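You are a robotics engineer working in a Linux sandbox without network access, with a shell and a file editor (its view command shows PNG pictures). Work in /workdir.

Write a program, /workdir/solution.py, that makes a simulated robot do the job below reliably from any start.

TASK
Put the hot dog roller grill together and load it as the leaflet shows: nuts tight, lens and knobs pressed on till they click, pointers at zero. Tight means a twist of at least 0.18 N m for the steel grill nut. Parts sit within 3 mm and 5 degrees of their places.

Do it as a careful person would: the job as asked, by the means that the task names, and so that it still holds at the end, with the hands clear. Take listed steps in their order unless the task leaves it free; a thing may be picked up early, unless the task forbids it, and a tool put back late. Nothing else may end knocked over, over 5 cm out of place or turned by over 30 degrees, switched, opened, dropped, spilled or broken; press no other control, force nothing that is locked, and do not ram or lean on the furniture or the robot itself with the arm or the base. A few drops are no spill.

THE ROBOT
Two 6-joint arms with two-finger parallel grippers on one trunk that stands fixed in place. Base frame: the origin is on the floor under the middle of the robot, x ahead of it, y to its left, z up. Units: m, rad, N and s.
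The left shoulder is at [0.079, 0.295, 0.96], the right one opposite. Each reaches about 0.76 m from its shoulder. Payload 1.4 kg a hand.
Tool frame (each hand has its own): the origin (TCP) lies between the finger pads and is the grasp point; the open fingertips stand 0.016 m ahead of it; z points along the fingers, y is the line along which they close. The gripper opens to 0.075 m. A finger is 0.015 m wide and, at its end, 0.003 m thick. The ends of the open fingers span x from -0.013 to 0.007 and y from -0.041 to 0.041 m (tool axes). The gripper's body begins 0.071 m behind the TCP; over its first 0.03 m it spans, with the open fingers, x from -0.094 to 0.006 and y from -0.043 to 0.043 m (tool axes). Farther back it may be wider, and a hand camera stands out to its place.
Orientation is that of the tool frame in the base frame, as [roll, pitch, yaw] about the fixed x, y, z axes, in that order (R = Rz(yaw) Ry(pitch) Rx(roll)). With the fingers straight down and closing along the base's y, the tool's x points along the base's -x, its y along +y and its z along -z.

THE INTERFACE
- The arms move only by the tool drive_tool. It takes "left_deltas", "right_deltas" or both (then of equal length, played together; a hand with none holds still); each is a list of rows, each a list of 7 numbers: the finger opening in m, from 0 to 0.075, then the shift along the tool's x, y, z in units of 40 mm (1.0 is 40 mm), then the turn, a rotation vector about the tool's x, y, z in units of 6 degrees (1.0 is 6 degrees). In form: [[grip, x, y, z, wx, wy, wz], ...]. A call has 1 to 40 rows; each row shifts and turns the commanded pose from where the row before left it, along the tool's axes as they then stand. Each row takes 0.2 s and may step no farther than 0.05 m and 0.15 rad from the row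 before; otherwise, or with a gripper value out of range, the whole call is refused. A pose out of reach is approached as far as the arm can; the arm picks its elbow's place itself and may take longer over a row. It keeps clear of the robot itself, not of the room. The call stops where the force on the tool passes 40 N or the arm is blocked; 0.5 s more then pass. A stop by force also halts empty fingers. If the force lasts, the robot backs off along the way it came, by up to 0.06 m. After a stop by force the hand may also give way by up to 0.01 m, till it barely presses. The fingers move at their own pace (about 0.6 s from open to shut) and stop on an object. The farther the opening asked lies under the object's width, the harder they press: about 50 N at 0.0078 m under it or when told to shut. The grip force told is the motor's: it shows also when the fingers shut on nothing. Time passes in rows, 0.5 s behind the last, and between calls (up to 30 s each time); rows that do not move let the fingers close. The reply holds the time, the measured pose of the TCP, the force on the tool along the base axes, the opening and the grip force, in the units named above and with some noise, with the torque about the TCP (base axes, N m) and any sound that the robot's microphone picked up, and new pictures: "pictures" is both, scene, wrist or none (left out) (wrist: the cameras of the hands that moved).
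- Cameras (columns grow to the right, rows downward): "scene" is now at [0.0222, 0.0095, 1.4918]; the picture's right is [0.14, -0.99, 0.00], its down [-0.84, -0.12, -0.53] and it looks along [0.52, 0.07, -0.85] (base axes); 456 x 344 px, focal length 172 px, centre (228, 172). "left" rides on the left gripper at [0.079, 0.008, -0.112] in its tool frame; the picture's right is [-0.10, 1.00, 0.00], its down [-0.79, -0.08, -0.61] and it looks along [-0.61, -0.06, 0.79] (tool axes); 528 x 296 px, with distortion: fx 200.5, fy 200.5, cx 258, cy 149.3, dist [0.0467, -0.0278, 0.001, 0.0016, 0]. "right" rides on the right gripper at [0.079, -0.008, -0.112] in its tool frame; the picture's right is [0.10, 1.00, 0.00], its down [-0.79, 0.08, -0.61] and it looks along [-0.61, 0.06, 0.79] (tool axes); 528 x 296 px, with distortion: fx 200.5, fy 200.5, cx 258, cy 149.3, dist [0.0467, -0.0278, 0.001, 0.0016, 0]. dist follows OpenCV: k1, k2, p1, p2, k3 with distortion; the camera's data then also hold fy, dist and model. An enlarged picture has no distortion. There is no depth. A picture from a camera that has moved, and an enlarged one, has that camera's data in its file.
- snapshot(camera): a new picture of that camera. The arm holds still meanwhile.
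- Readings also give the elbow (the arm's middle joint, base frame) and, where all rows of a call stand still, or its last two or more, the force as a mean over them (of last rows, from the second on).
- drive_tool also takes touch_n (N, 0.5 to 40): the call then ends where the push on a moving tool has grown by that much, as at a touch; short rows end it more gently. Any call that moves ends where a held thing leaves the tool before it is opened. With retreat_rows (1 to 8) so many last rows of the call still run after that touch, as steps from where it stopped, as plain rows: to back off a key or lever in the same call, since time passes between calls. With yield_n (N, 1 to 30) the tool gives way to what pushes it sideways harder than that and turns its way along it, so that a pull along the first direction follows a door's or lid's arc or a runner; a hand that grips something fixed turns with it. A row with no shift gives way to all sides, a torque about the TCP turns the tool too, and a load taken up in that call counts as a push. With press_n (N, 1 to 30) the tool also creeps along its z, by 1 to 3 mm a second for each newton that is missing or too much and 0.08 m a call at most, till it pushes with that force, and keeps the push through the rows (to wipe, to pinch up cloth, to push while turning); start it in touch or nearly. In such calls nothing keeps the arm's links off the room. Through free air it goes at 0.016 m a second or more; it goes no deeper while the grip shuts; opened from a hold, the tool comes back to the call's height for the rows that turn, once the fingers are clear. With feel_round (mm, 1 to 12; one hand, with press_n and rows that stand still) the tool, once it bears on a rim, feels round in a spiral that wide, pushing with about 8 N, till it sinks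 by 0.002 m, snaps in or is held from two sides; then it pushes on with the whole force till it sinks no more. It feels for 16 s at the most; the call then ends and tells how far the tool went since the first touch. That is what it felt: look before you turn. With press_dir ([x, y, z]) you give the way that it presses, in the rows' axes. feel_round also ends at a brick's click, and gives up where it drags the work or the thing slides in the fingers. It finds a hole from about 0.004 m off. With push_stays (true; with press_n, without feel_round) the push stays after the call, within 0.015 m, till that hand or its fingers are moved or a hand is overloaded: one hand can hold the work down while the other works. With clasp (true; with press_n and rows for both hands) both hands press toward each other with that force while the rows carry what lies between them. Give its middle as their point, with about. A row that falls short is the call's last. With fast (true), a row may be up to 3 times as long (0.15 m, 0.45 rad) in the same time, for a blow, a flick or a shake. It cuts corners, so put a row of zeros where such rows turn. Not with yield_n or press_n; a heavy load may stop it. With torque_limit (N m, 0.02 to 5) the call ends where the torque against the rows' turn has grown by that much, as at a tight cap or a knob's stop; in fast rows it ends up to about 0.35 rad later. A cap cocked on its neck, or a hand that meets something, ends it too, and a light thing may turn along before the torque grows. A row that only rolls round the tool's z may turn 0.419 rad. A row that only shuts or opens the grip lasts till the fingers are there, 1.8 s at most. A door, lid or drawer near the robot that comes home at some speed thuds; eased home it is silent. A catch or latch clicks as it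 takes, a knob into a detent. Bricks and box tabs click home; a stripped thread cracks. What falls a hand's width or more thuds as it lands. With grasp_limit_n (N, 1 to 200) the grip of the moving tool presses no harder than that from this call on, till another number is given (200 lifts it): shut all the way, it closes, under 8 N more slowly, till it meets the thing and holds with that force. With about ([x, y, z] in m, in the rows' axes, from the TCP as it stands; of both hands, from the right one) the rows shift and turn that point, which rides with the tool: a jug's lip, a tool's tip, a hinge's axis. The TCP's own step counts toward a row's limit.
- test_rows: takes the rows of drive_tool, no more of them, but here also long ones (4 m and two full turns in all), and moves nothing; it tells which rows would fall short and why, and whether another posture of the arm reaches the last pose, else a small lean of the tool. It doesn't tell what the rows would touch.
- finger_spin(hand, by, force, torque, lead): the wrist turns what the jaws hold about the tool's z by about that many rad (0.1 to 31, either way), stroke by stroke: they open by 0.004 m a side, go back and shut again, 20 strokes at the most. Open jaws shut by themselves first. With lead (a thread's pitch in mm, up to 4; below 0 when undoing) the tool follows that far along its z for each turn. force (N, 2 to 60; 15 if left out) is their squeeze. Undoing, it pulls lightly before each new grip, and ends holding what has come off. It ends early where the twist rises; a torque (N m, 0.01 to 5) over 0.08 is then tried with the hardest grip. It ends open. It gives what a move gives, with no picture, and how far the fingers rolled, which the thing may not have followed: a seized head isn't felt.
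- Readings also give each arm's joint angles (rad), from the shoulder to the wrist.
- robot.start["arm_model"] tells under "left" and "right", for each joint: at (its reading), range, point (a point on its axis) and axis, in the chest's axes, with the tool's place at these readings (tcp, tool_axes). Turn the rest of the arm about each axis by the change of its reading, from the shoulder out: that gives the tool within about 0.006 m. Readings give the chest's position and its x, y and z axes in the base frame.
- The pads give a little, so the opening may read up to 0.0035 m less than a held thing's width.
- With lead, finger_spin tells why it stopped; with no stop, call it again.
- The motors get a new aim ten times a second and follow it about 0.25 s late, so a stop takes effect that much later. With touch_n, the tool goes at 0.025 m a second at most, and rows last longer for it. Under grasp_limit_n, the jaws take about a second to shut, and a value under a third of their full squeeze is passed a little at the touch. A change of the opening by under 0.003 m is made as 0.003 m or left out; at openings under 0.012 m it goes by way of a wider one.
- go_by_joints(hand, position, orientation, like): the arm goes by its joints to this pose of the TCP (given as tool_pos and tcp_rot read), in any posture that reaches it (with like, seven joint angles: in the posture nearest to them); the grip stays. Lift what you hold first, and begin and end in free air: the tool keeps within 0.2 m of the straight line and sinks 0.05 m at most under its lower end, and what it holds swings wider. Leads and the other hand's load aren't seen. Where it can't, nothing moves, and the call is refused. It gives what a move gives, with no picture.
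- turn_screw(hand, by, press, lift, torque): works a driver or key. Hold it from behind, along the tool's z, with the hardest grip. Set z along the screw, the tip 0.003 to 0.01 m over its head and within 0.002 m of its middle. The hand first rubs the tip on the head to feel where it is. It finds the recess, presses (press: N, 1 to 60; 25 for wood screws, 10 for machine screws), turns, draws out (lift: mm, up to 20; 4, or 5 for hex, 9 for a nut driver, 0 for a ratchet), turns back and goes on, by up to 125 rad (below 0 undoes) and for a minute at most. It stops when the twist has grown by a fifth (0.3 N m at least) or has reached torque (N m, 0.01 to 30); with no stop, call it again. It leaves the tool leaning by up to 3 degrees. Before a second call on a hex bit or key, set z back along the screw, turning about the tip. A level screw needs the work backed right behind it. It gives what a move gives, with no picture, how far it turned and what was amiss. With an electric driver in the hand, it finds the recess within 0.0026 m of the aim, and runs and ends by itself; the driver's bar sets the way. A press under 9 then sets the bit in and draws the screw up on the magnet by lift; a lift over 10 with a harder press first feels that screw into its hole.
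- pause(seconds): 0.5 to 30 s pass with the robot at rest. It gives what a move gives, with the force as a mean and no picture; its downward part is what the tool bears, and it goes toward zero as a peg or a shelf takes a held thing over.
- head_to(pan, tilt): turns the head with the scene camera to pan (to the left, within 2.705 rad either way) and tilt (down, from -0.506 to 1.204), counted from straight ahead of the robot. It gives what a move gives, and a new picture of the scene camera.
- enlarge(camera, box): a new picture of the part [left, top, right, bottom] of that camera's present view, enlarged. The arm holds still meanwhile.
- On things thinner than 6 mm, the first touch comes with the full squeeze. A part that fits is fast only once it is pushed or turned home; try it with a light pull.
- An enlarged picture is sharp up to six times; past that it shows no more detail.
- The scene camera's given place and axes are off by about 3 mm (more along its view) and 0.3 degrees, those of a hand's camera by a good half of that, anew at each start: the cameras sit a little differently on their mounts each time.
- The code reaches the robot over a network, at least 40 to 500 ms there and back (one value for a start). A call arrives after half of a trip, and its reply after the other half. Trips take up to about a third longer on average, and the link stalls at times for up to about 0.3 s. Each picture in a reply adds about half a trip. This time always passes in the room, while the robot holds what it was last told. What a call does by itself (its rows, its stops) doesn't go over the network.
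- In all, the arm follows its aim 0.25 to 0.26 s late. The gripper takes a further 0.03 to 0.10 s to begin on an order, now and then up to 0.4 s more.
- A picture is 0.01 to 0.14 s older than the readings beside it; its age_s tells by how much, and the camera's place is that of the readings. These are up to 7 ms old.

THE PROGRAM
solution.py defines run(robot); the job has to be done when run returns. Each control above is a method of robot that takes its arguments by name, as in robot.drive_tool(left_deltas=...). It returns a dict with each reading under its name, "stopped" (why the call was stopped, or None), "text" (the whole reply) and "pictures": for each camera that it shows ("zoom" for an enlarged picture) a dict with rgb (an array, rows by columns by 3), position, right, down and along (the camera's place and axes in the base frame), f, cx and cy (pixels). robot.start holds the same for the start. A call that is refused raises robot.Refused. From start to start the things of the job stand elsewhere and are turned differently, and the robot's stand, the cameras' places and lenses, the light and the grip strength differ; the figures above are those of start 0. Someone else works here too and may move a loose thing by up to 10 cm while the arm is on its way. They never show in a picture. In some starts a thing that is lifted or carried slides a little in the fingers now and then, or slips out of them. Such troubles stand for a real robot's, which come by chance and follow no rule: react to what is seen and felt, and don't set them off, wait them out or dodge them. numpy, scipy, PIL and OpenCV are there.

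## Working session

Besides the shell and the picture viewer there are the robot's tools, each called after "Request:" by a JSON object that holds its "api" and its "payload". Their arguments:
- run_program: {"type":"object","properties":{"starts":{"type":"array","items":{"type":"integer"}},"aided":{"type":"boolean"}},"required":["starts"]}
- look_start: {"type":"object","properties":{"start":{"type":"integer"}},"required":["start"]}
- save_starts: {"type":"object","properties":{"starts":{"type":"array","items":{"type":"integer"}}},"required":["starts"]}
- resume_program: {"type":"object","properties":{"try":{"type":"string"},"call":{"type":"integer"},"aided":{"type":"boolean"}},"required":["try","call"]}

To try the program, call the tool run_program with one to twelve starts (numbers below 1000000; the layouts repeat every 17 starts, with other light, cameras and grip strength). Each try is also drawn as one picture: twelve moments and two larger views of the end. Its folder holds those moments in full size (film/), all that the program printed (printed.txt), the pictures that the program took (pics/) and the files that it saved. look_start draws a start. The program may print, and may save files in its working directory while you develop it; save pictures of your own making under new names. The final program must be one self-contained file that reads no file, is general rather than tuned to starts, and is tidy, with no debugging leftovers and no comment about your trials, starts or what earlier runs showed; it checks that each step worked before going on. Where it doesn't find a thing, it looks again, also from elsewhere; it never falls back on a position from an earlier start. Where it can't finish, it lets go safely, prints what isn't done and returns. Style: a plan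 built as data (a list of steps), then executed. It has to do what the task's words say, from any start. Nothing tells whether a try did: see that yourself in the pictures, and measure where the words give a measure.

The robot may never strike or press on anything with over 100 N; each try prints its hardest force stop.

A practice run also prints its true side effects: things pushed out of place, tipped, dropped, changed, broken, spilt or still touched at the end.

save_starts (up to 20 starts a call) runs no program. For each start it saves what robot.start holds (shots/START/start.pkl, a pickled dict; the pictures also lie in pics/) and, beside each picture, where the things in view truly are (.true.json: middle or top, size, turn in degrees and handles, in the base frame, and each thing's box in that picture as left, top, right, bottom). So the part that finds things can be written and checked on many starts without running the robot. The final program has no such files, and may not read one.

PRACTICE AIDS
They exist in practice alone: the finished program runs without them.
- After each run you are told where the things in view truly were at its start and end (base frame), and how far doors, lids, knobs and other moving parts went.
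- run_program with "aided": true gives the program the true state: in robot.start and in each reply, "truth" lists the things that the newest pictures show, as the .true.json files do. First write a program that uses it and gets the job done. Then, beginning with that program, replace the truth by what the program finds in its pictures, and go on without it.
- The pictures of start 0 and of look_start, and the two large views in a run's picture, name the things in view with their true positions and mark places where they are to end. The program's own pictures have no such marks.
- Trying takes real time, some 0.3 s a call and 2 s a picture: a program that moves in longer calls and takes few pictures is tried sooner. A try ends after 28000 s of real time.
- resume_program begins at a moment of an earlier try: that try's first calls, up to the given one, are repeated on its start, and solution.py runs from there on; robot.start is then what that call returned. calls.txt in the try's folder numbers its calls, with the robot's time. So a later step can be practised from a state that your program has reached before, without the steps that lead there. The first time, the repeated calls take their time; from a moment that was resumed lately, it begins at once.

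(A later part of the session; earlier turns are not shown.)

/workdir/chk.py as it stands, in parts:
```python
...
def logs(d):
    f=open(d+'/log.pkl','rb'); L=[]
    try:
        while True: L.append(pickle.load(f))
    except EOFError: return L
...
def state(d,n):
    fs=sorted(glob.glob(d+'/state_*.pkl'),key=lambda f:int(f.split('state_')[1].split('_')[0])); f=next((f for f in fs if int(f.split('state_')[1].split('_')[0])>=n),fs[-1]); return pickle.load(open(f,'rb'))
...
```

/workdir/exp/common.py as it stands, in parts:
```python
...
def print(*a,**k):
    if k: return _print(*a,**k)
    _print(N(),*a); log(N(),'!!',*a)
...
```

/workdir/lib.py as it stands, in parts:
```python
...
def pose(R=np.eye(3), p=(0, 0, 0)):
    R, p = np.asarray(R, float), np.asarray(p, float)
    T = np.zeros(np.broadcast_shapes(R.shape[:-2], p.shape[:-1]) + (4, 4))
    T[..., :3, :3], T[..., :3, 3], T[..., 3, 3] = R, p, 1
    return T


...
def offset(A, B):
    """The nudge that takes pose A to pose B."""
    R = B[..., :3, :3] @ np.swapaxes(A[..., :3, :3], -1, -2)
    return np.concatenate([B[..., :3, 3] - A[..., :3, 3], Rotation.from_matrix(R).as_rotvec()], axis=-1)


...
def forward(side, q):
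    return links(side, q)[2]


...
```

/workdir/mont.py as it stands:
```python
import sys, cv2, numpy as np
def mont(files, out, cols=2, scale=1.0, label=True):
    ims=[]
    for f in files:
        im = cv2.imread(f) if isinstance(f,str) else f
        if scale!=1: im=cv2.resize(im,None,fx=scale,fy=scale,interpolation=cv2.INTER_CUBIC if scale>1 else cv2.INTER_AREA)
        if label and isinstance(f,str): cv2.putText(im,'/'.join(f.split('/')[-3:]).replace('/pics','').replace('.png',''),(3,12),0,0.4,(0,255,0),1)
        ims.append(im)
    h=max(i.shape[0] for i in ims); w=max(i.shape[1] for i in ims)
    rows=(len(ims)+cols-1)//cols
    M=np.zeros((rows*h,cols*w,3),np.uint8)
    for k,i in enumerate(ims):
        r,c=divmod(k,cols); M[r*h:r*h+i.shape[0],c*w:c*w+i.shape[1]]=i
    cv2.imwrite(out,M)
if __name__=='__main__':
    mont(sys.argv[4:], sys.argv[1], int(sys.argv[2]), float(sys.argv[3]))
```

View /workdir/v/a.png

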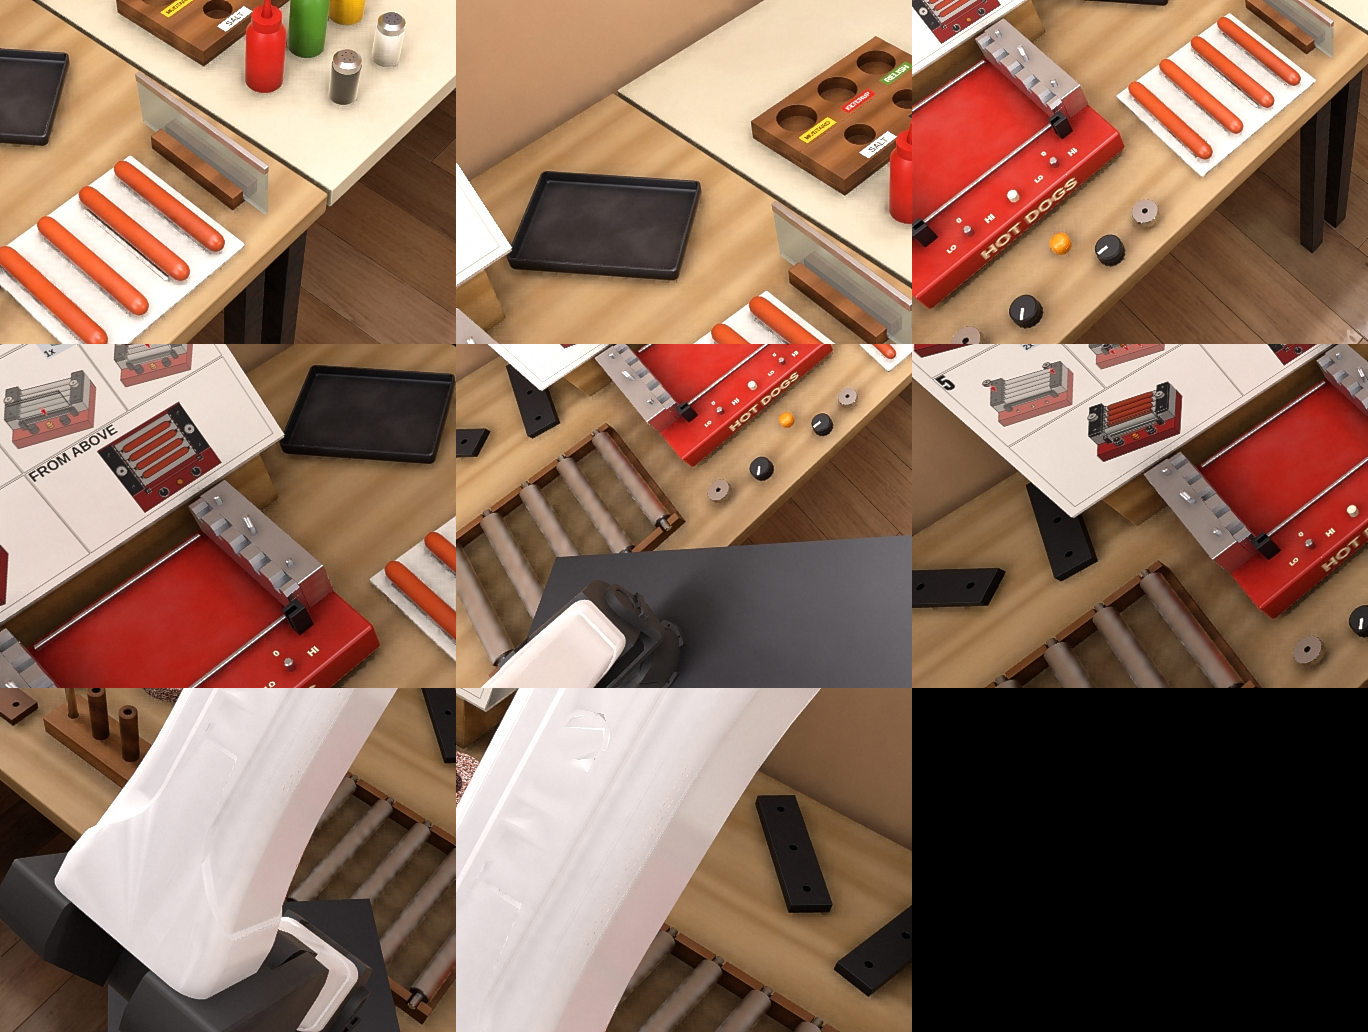

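```bash
cd /workdir && grep -E "SEE|swing|REALIGN" runs/021_start36/trace.txt | awk -F'[# ]' '$2>=150 && $2<=330' | cut -c1-175 | sed -E 's/ sd \[[^]]*\]//' ; python3 mont.py v/a.png 2 0.8 runs/021_start36/o_0237_roller.jpg runs/021_start36/o_0245_roller.jpg runs/021_start36/o_0256_grill.jpg runs/021_start36/o_0260_grill.jpg
```

```text
#151  swing l q [-57 -17 114 80 90 -0] miss [-2.1 -1.3 -0.4 -0.2 0.0 0.5] t 308
#153  swing l q [-31 17 125 42 91 14] miss [-0.4 -1.1 -2.6 0.3 0.2 0.0] t 311
#154 SEE l roller ok share 0.67 n 136 off [-1.5 2.1 0.3 0.0 0.1 -0.2] tool [0.2 -0.3 -0.3 -0.1 -0.0 -0.0] 0.3s
#159 SEE l roller ok share 0.58 n 111 off [0.9 0.9 0.0 0.2 -0.2 0.0] tool [0.0 0.0 -0.0 0.0 -0.0 0.0] 0.3s
#160  swing l q [-8 48 65 63 98 -54] miss [2.6 0.1 3.4 0.7 -0.6 -0.3] t 323
#161 SEE l roller ok share 0.69 n 102 off [-0.9 0.7 1.1 -0.1 -0.2 -0.0] tool [-0.0 0.0 0.0 0.0 0.0 -0.0] 0.3s
#161 SEE l grill ok share 0.77 n 382 off [-0.9 1.0 -0.5 0.4 0.2 0.0] tool [0.5 -0.2 0.2 -0.4 -0.1 0.0] 0.1s
#164 SEE l roller ok share 0.70 n 102 off [0.7 -0.5 -0.3 0.5 0.5 0.2] tool [0.0 0.0 0.0 0.0 -0.0 0.0] 0.3s
#164 SEE l grill ok share 0.78 n 347 off [0.3 -0.0 0.6 0.0 -0.1 -0.0] tool [-0.3 0.1 -0.6 -0.0 0.1 0.0] 0.1s
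#179 SEE l grill ok share 0.78 n 396 off [-0.5 0.0 -0.4 0.1 0.1 0.0] tool [0.3 0.1 0.4 -0.1 -0.1 -0.0] 0.1s
#181  swing l q [-40 16 127 41 91 4] miss [-1.5 -0.7 -1.5 0.0 0.4 0.4] t 347
#182 SEE l roller ok share 0.68 n 132 off [-1.2 1.7 -0.9 -0.2 0.2 -0.2] tool [0.5 0.2 0.7 0.1 -0.2 0.0] 0.3s
#187 SEE l roller ok share 0.69 n 110 off [0.8 0.7 1.0 0.2 -0.2 -0.4] tool [0.0 -0.0 0.0 -0.0 -0.0 -0.0] 0.3s
#188  swing l q [-7 46 67 67 95 -52] miss [3.1 -1.1 2.8 0.6 -0.4 -0.5] t 359
#189 SEE l roller ok share 0.68 n 102 off [-0.3 0.1 1.0 0.4 0.3 0.1] tool [-0.0 0.0 0.0 0.0 -0.0 0.0] 0.3s
#189 SEE l grill ok share 0.80 n 399 off [-1.2 0.6 -0.3 0.2 0.2 -0.1] tool [0.7 -0.2 0.2 -0.1 -0.2 0.1] 0.1s
#192 SEE l roller ok share 0.68 n 102 off [0.1 -0.0 -0.1 -0.1 -0.1 0.0] tool [0.0 0.0 0.0 0.0 -0.0 0.0] 0.3s
#192 SEE l grill ok share 0.79 n 398 off [-0.0 0.8 0.7 0.1 -0.0 0.1] tool [0.2 -0.7 -0.7 -0.1 0.0 -0.1] 0.1s
#202 SEE l grill ok share 0.79 n 453 off [-0.8 -0.3 -1.0 0.0 0.1 -0.1] tool [0.4 0.4 1.0 -0.0 -0.1 0.1] 0.1s
#204  swing l q [-35 -28 75 34 90 -0] miss [-1.2 -3.5 3.4 0.2 -0.5 -0.6] t 379
#214  swing l q [-6 -25 123 70 92 4] miss [-2.1 -1.6 -1.4 0.2 0.6 0.0] t 397
#216  swing l q [28 46 78 58 100 70] miss [1.0 -2.1 -1.8 0.3 -0.1 0.2] t 401
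#217 SEE l roller FAIL share 0.24 n 129 off [12.6 -8.1 -9.9 0.6 -0.8 -0.6] tool [0.0 0.0 0.0 0.0 0.0 0.0] 0.3s
#222  swing l q [-57 -17 114 80 90 0] miss [-1.6 -2.6 0.4 -0.4 -0.3 0.2] t 411
#225  swing l q [-35 -29 75 34 90 -0] miss [-1.0 -3.6 4.9 0.4 -0.7 -0.7] t 418
#236  swing l q [-58 15 128 40 91 -13] miss [-4.7 -1.8 -0.3 -0.3 0.7 -0.2] t 440
#237 SEE l roller FAIL share 0.30 n 153 off [-1.2 -6.5 -0.6 -0.3 0.1 -1.6] tool [0.0 0.0 0.0 0.0 0.0 0.0] 0.3s
#242  swing l q [-34 -29 75 34 91 -0] miss [-0.7 -1.9 2.4 -0.2 -0.3 -0.5] t 450
#244  swing l q [-59 16 128 40 91 -14] miss [-3.6 -1.5 0.6 -0.1 0.4 0.0] t 457
#245 SEE l roller ok share 0.36 n 131 off [-1.3 14.0 1.2 0.6 0.0 -0.0] tool [-0.4 -3.5 -1.0 -0.6 -0.0 -0.0] 0.3s
#254 SEE l roller ok share 0.61 n 112 off [0.8 1.1 0.4 -0.3 0.3 0.2] tool [0.0 0.0 0.0 0.0 0.0 0.0] 0.3s
#255  swing l q [-3 40 78 62 95 -49] miss [3.2 0.4 3.7 0.5 -0.5 0.0] t 472
#256 SEE l roller ok share 0.66 n 102 off [-0.1 -0.0 0.3 0.0 0.0 -0.0] tool [-0.0 -0.0 0.0 -0.0 0.0 -0.0] 0.3s
#256 SEE l grill FAIL share 0.35 n 359 off [9.9 0.4 3.1 0.2 -1.5 -0.0] tool [0.0 0.0 0.0 0.0 0.0 0.0] 0.5s
#260 SEE l roller ok share 0.58 n 101 off [0.2 -0.1 -0.6 -0.4 -0.5 -0.1] tool [0.0 -0.0 -0.0 -0.0 0.0 -0.0] 0.3s
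#260 SEE l grill FAIL share 0.29 n 366 off [6.0 4.3 1.3 0.6 -0.9 0.2] tool [0.0 0.0 0.0 0.0 0.0 0.0] 0.5s
#272 SEE l roller ok share 0.43 n 97 off [-0.1 0.2 -0.7 -1.8 -3.1 -0.4] tool [-0.0 0.0 -0.0 0.0 -0.0 0.0] 0.3s
#272 SEE l grill FAIL share 0.29 n 346 off [6.0 3.8 1.6 0.6 -0.9 0.2] tool [0.0 0.0 0.0 0.0 0.0 0.0] 0.5s
#276 SEE l roller ok share 0.51 n 96 off [0.1 -0.2 0.4 -0.3 -1.5 -0.2] tool [-0.0 -0.0 -0.0 0.0 -0.0 0.0] 0.3s
#276 SEE l grill FAIL share 0.28 n 349 off [5.2 3.5 0.5 0.5 -0.8 0.2] tool [0.0 0.0 0.0 0.0 0.0 0.0] 0.5s
#284 SEE l roller ok share 0.61 n 91 off [-0.0 -0.2 1.6 -0.3 -1.2 -0.2] tool [-0.0 -0.0 -0.0 0.0 -0.0 0.0] 0.3s
#284 SEE l grill FAIL share 0.29 n 314 off [4.5 3.3 0.6 0.4 -0.7 0.2] tool [0.0 0.0 0.0 0.0 0.0 0.0] 0.5s
#288 SEE l roller ok share 0.54 n 88 off [0.1 -0.2 0.9 -0.4 -0.6 -0.1] tool [-0.0 -0.0 -0.0 0.0 -0.0 0.0] 0.3s
#288 SEE l grill FAIL share 0.30 n 337 off [4.5 3.7 0.3 0.4 -0.7 0.0] tool [0.0 0.0 0.0 0.0 0.0 0.0] 0.5s
#304  swing l q [-0 45 72 67 102 -45] miss [0.4 -0.4 7.2 0.6 -1.2 -0.1] t 519
#305 SEE l roller ok share 0.63 n 88 off [-0.3 0.3 -0.4 -1.3 -1.7 -0.4] tool [-0.0 -0.0 -0.0 0.0 -0.0 0.0] 0.3s
#305 SEE l grill FAIL share 0.29 n 319 off [5.3 4.4 0.7 0.6 -0.8 0.1] tool [0.0 0.0 0.0 0.0 0.0 0.0] 0.5s
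#309 SEE l roller ok share 0.57 n 89 off [-0.1 -0.0 0.4 -0.9 -1.1 -0.3] tool [-0.0 -0.0 -0.0 0.0 -0.0 0.0] 0.3s
#309 SEE l grill FAIL share 0.27 n 367 off [5.9 3.8 1.0 0.5 -0.9 0.1] tool [0.0 0.0 0.0 0.0 0.0 0.0] 0.5s
#322 SEE l roller ok share 0.70 n 81 off [0.0 -0.1 0.3 -0.1 -0.1 -0.0] tool [-0.0 -0.0 -0.0 0.0 -0.0 0.0] 0.3s
#322 SEE l grill FAIL share 0.27 n 333 off [5.8 3.7 1.0 0.5 -0.9 0.1] tool [0.0 0.0 0.0 0.0 0.0 0.0] 0.5s
#326 SEE l roller ok share 0.64 n 80 off [-0.1 0.0 0.1 -0.2 -0.2 -0.1] tool [-0.0 -0.0 -0.0 0.0 -0.0 0.0] 0.3s
#326 SEE l grill FAIL share 0.26 n 345 off [5.7 3.4 1.1 0.5 -0.9 0.1] tool [0.0 0.0 0.0 0.0 0.0 0.0] 0.5s
```

View /workdir/v/a.png

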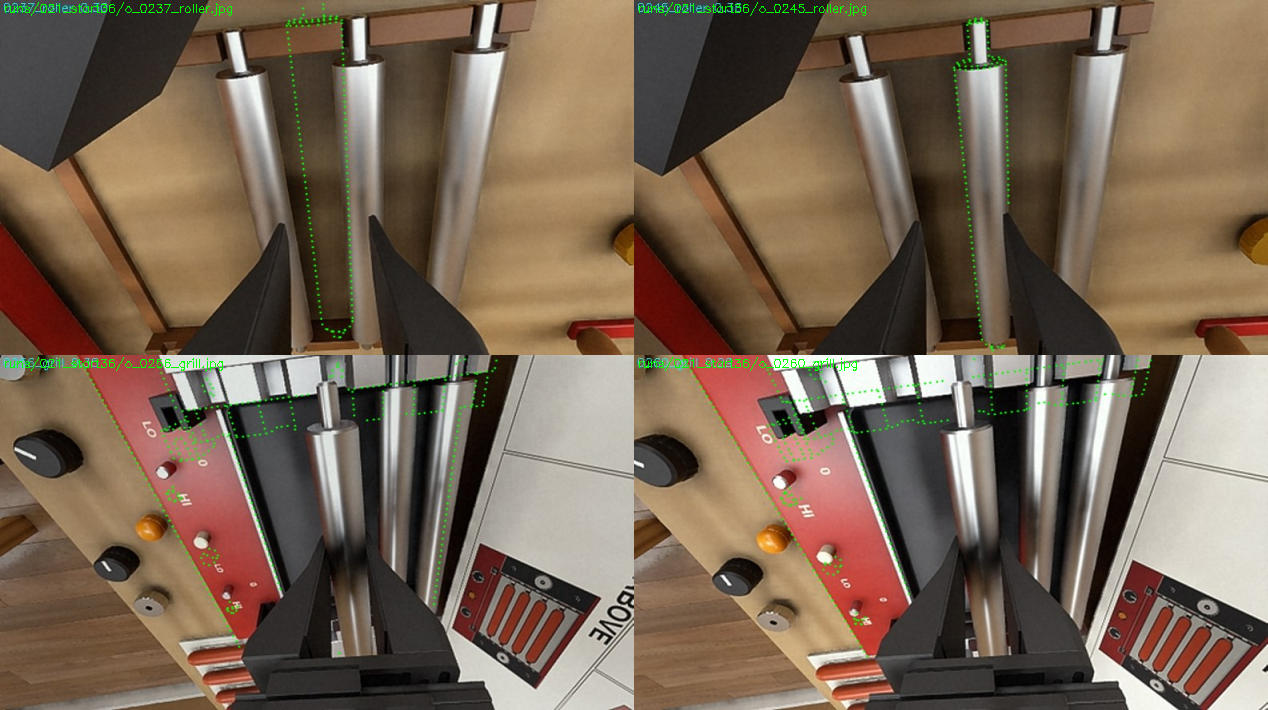

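```bash
cd /workdir && cat > t1.py <<'EOF'
from chk import *
d='runs/021_start36'
for n,name,k,r in logs(d):
    if 200<=n<=257:
        p=r['pictures'].get('zoom') or r['pictures'].get('scene')
        if 'left_joint angles' in r:
            T=pose(Rotation.from_euler("xyz", r["left_tcp_rot"]).as_matrix(), r["left_tool_pos"])
            print(n,name,r['t'],np.array(r['chest position']),np.degrees(r['left_joint angles']).round(0),(offset(T,forward('left',np.delete(r['left_joint angles'],2)))*U).round(1),r['left_contact_force'],r.get('heard',''))
for n in (152,180,203,571):
    st=state(d,n); print(n,(st['arms'][0]['x'][:24]*np.r_[[57.3]*12,U,U]).round(1),st['grill'][:3,3]*1e3)
EOF
python3 t1.py | cut -c1-230
```

```text
200 drive_tool 371.2 [-0.   -0.    0.96] [ -6.  49.   0.  72.  59.  95. -52.] [ 0.7 -0.7 -0.2 -0.  -0.1 -0.1] [-0.9, -0.6, 0.2] 
201 drive_tool 372.8 [-0.   -0.    0.96] [ -6.  47.   0.  69.  65.  95. -52.] [ 0.5 -0.3 -0.2 -0.1  0.   0. ] [-1.2, -1.3, -0.8] 
204 drive_tool 379.1 [-0.   -0.    0.96] [-35. -28.   0.  74.  35.  90.  -0.] [-0.4  0.   0.9  0.   0.   0. ] [0.2, -0.6, -1.2] 
211 head_to 382.0 [-0.   -0.    0.96] [-35. -28.   0.  74.  35.  90.  -0.] [ 0.2  0.2  0.2 -0.   0.1 -0. ] [0.3, -1.9, 0.0] 
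214 drive_tool 396.7 [-0.   -0.    0.96] [ -6. -25.   0. 123.  70.  92.   4.] [ 0.7  0.3  0.   0.  -0.  -0.1] [0.4, 0.0, 0.5] 
216 drive_tool 401.2 [-0.   -0.    0.96] [ 28.  46.   0.  78.  58. 100.  70.] [-0.4 -0.  -0.6  0.   0.1 -0. ] [0.2, 0.6, 0.7] 
218 drive_tool 403.1 [-0.   -0.    0.96] [ 28.  46.   0.  78.  57. 100.  70.] [ 0.1  0.3 -0.3 -0.  -0.  -0. ] [0.8, 0.8, -0.3] 
219 drive_tool 403.9 [-0.   -0.    0.96] [ 28.  46.   0.  78.  57. 100.  70.] [ 0.2  0.3 -0.2 -0.  -0.  -0. ] [0.4, 0.0, 0.1] 
220 drive_tool 405.5 [-0.   -0.    0.96] [ 28.  44.   0.  74.  63. 100.  69.] [ 0.4  0.1  0.   0.  -0.  -0. ] [0.2, 1.1, -0.1] 
222 drive_tool 410.8 [-0.   -0.    0.96] [-57. -17.   0. 114.  80.  90.   0.] [-0.   0.1 -0.2 -0.  -0.  -0. ] [0.8, 1.2, 1.2] 
225 drive_tool 418.4 [-0.   -0.    0.96] [-35. -28.   0.  75.  35.  90.  -0.] [-0.2  0.1  0.5 -0.  -0.   0. ] [0.4, 0.6, -0.1] 
226 head_to 420.6 [-0.   -0.    0.96] [-35. -28.   0.  75.  35.  90.   0.] [ 0.2 -0.   0.  -0.  -0.  -0.1] [0.3, -0.8, 0.2] 
233 head_to 423.8 [-0.   -0.    0.96] [-35. -28.   0.  75.  35.  90.   0.] [ 0.3 -0.  -0.1 -0.  -0.  -0.1] [0.1, -0.2, -0.6] 
236 drive_tool 439.8 [-0.   -0.    0.96] [-58.  15.   0. 128.  40.  91. -13.] [ 0.4  0.4 -0.2 -0.   0.   0. ] [0.4, -0.8, 1.5] 
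238 drive_tool 441.7 [-0.   -0.    0.96] [-58.  16.   0. 128.  40.  91. -13.] [-0.2  0.  -0.5 -0.1  0.   0.1] [0.2, -0.2, -0.3] 
239 drive_tool 442.5 [-0.   -0.    0.96] [-58.  16.   0. 128.  40.  91. -13.] [-0.2  0.  -0.5 -0.1  0.   0.1] [-1.8, 0.1, -0.3] 
240 drive_tool 444.1 [-0.   -0.    0.96] [-58.  12.   0. 124.  48.  91. -13.] [ 0.1  0.1  0.1  0.  -0.  -0.1] [0.7, -0.3, -0.2] 
242 drive_tool 449.6 [-0.   -0.    0.96] [-34. -29.   0.  75.  34.  90.  -0.] [ 0.1  0.3  0.2 -0.  -0.  -0. ] [-0.2, 0.7, 0.9] 
244 drive_tool 456.8 [-0.   -0.    0.96] [-59.  16.   0. 128.  41.  91. -14.] [-0.  -0.2 -0.3 -0.2  0.   0.1] [-0.3, -0.6, 0.4] 
246 drive_tool 458.5 [-0.   -0.    0.96] [-60.  21.   0. 127.  35.  92. -15.] [ 0.3  0.5 -0.1 -0.   0.1 -0. ] [-0.1, -0.4, -0.1] 
247 drive_tool 459.5 [-0.   -0.    0.96] [-61.  24.   0. 128.  31.  92. -16.] [ 0.1  0.3 -0.   0.   0.1  0.1] [-0.8, -0.3, 0.5] 
248 drive_tool 460.3 [-0.   -0.    0.96] [-60.  25.   0. 129.  31.  92. -16.] [ 0.1  0.1 -0.2 -0.   0.1 -0. ] [-1.0, -0.2, -0.6] 
249 drive_tool 461.1 [-0.   -0.    0.96] [-61.  25.   0. 129.  31.  92. -16.] [ 0.2  0.8  0.1  0.  -0.  -0. ] [0.4, -0.4, -0.3] 
250 drive_tool 461.9 [-0.   -0.    0.96] [-60.  25.   0. 129.  31.  92. -16.] [ 0.4  0.7  0.   0.1 -0.  -0.1] [0.3, 0.4, 0.0] 
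251 drive_tool 462.8 [-0.   -0.    0.96] [-60.  24.   0. 129.  30.  92. -16.] [ 0.6  0.3 -0.1  0.  -0.1 -0.1] [0.4, 0.1, -0.4] 
252 drive_tool 463.8 [-0.   -0.    0.96] [-60.  24.   0. 129.  30.  92. -16.] [ 0.4  0.5 -0.2  0.1 -0.1 -0.1] [0.1, -0.7, -0.7] 
253 drive_tool 465.4 [-0.   -0.    0.96] [-60.  19.   0. 127.  38.  92. -16.] [ 0.4  0.5  0.2 -0.  -0.  -0.1] [0.3, 0.6, -1.4] 
255 drive_tool 471.8 [-0.   -0.    0.96] [ -3.  40.   0.  78.  62.  95. -49.] [ 0.7 -0.1  0.3  0.  -0.1  0.1] [-1.6, -1.1, -0.8] 
152 [  0.2   0.4  -0.7  -3.8  -0.9   0.9  -0.    0.   -0.   -0.   -0.    0.  -26.9  13.1   0.   -0.2  -0.4  -0.1   5.3   0.2  -2.9   0.   -0.2   0. ] [457.33 351.05 740.  ]
180 [  0.1   0.5  -0.7  -3.8  -1.    0.8  -0.1  -0.   -0.   -0.1  -0.2  -0.  -26.7  12.5   0.2  -0.2  -0.4  -0.1   5.3   0.2  -2.8   0.   -0.2   0. ] [457.33 351.05 740.  ]
203 [  0.1   0.4  -0.6  -3.9  -1.    0.8  -0.   -0.   -0.1  -0.1  -0.2   0.  -26.5  12.3   0.6  -0.2  -0.4  -0.1   5.4   0.2  -2.8   0.   -0.2  -0. ] [457.33 351.05 740.  ]
571 [  0.    0.4  -0.2  -4.2  -1.1   0.7  -0.   -0.   -0.   -0.    0.   -0.  -25.7  11.6   2.   -0.2  -0.5  -0.    5.4   0.3  -2.7   0.1  -0.2   0. ] [457.23 340.11 740.  ]
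```

```bash
cd /workdir; wc -l src/*; cat mk.sh mklib.sh; cat src/h_head*
```

```text
   107 src/a_geom.py
   128 src/b_shape.py
   177 src/c_kit.py
   218 src/d_vision.py
    78 src/e_kinematics.py
   180 src/f_kinds.py
   234 src/g_arm.py
    70 src/h_head.py
   383 src/i_scene.py
   584 src/j_job.py
    40 src/k_plan.py
    43 src/kin0.py
  2242 total
sh mklib.sh; cat lib.py exp/rec.py exp/common.py exp/$1.py > solution.py; python3 -c "import ast;ast.parse(open('solution.py').read())"
cat src/[a-y]_*.py > lib.py
# ---------------------------------------------------------------- the head camera

class Head:
    """The scene camera. Its pictures define the frame of the work, levelled by the grill."""

    def __init__(self, robot):
        self.robot, self.fix = robot, np.eye(4)
        self.wide = View(robot.start["pictures"]["scene"])

    def take(self, picture):
        return View(picture, camera_pose(picture) @ self.fix)

    def face(self, point):
        d = point - self.wide.camera[:3, 3]
        reply = self.robot.head_to(pan=float(np.arctan2(d[1], d[0])),
                                   tilt=float(min(np.arctan2(-d[2], norm(d[:2])), 1.2)))
        self.wide = self.take(reply["pictures"]["scene"])

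    def view(self, points):
        if self.wide.holds(self.wide.project(points), 0).mean() < 0.7:
            self.face(points.mean(axis=0))
        return self.take(self.robot.enlarge(camera="scene", box=zoom_box(self.wide, points, 6))["pictures"]["zoom"])

    def tiles(self, leaflet):
        """Enlarged pictures of the table before and beside the leaflet."""
        square = np.c_[tuple(grid((-0.16, 0, 0.16), (-0.17, 0, 0.17), [0]))]
        return [self.view(apply(leaflet, square + (x, y, 0))) for y in (-0.45, -0.15, 0.15, 0.45) for x in (-0.24, 0.04)]

    def find_leaflet(self, grill):
        """The pose of the leaflet, which stands behind the grill."""
        behind = grill @ at(x=0.12)
        view = self.view(padded(apply(behind, LEAFLET.corners[0]), 0.03))
        return locate(LEAFLET, behind, spread((15, 10, 0.2), (0.1, 0.1, 4), behind), [view], [(GRILL, grill, 0)]).T

    def find_grill(self):
        """The pose of the grill. Where it doesn't show, the head turns to other parts of the table."""
        for point in ((0.55, 0, TABLE_Z), (0.45, -0.35, TABLE_Z), (0.45, 0.35, TABLE_Z)):
            self.face(point)
            grill = self.spot_grill(self.wide)
            if grill is not None:
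                return grill
        raise Trouble("the grill is not to be seen")

    def spot_grill(self, wide):
        """The pose of the grill at the first red patch that its edges fit, or None."""
        red, green, blue = np.moveaxis(wide.rgb.astype(float) + 1, -1, 0)
        mask = cv2.morphologyEx((red > 2.3 * green).astype(np.uint8), cv2.MORPH_CLOSE, np.ones((5, 5)))
        _, _, stats, centres = cv2.connectedComponentsWithStats(mask)
        for i in 1 + np.argsort(-stats[1:, cv2.CC_STAT_AREA])[:3]:
            middle = wide.at_height(centres[i], TABLE_Z + 0.04)
            view = self.view(padded(middle, 0.2))
            x, y = grid(*[np.arange(-0.07, 0.071, 0.005)] * 2)
            best = []
            for yaw in np.arctan2(middle[1], middle[0]) + np.arange(-90, 91, 3) * DEG:
                poses = at(middle[0] + x, middle[1] + y, TABLE_Z) @ turn(EZ, yaw)
                score = rate_poses(GRILL, poses, [view], reach=3, spacing=25)
                best.append((score.max(), poses[score.argmax()]))
            fits = [locate(GRILL, T, spread((5, 5, 4), (0.3, 0.3, 2)), [view])
                    for _, T in sorted(best, key=lambda b: -b[0])[:3]]
            fit = max(fits, key=lambda f: f.share)
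            if fit.share > 0.45:
                view = self.view(apply(fit.T, np.concatenate(GRILL.corners)))
                T = refine(GRILL, fit.T, [view], level(fit.T, TABLE_Z), spread((5, 5, 4), (0.3, 0.3, 2))).T
                change = level(T, TABLE_Z) @ inv(T)
                self.fix = self.fix @ inv(view.camera) @ change @ view.camera
                self.wide.camera = change @ self.wide.camera
                return level(T, TABLE_Z)
        return None
```

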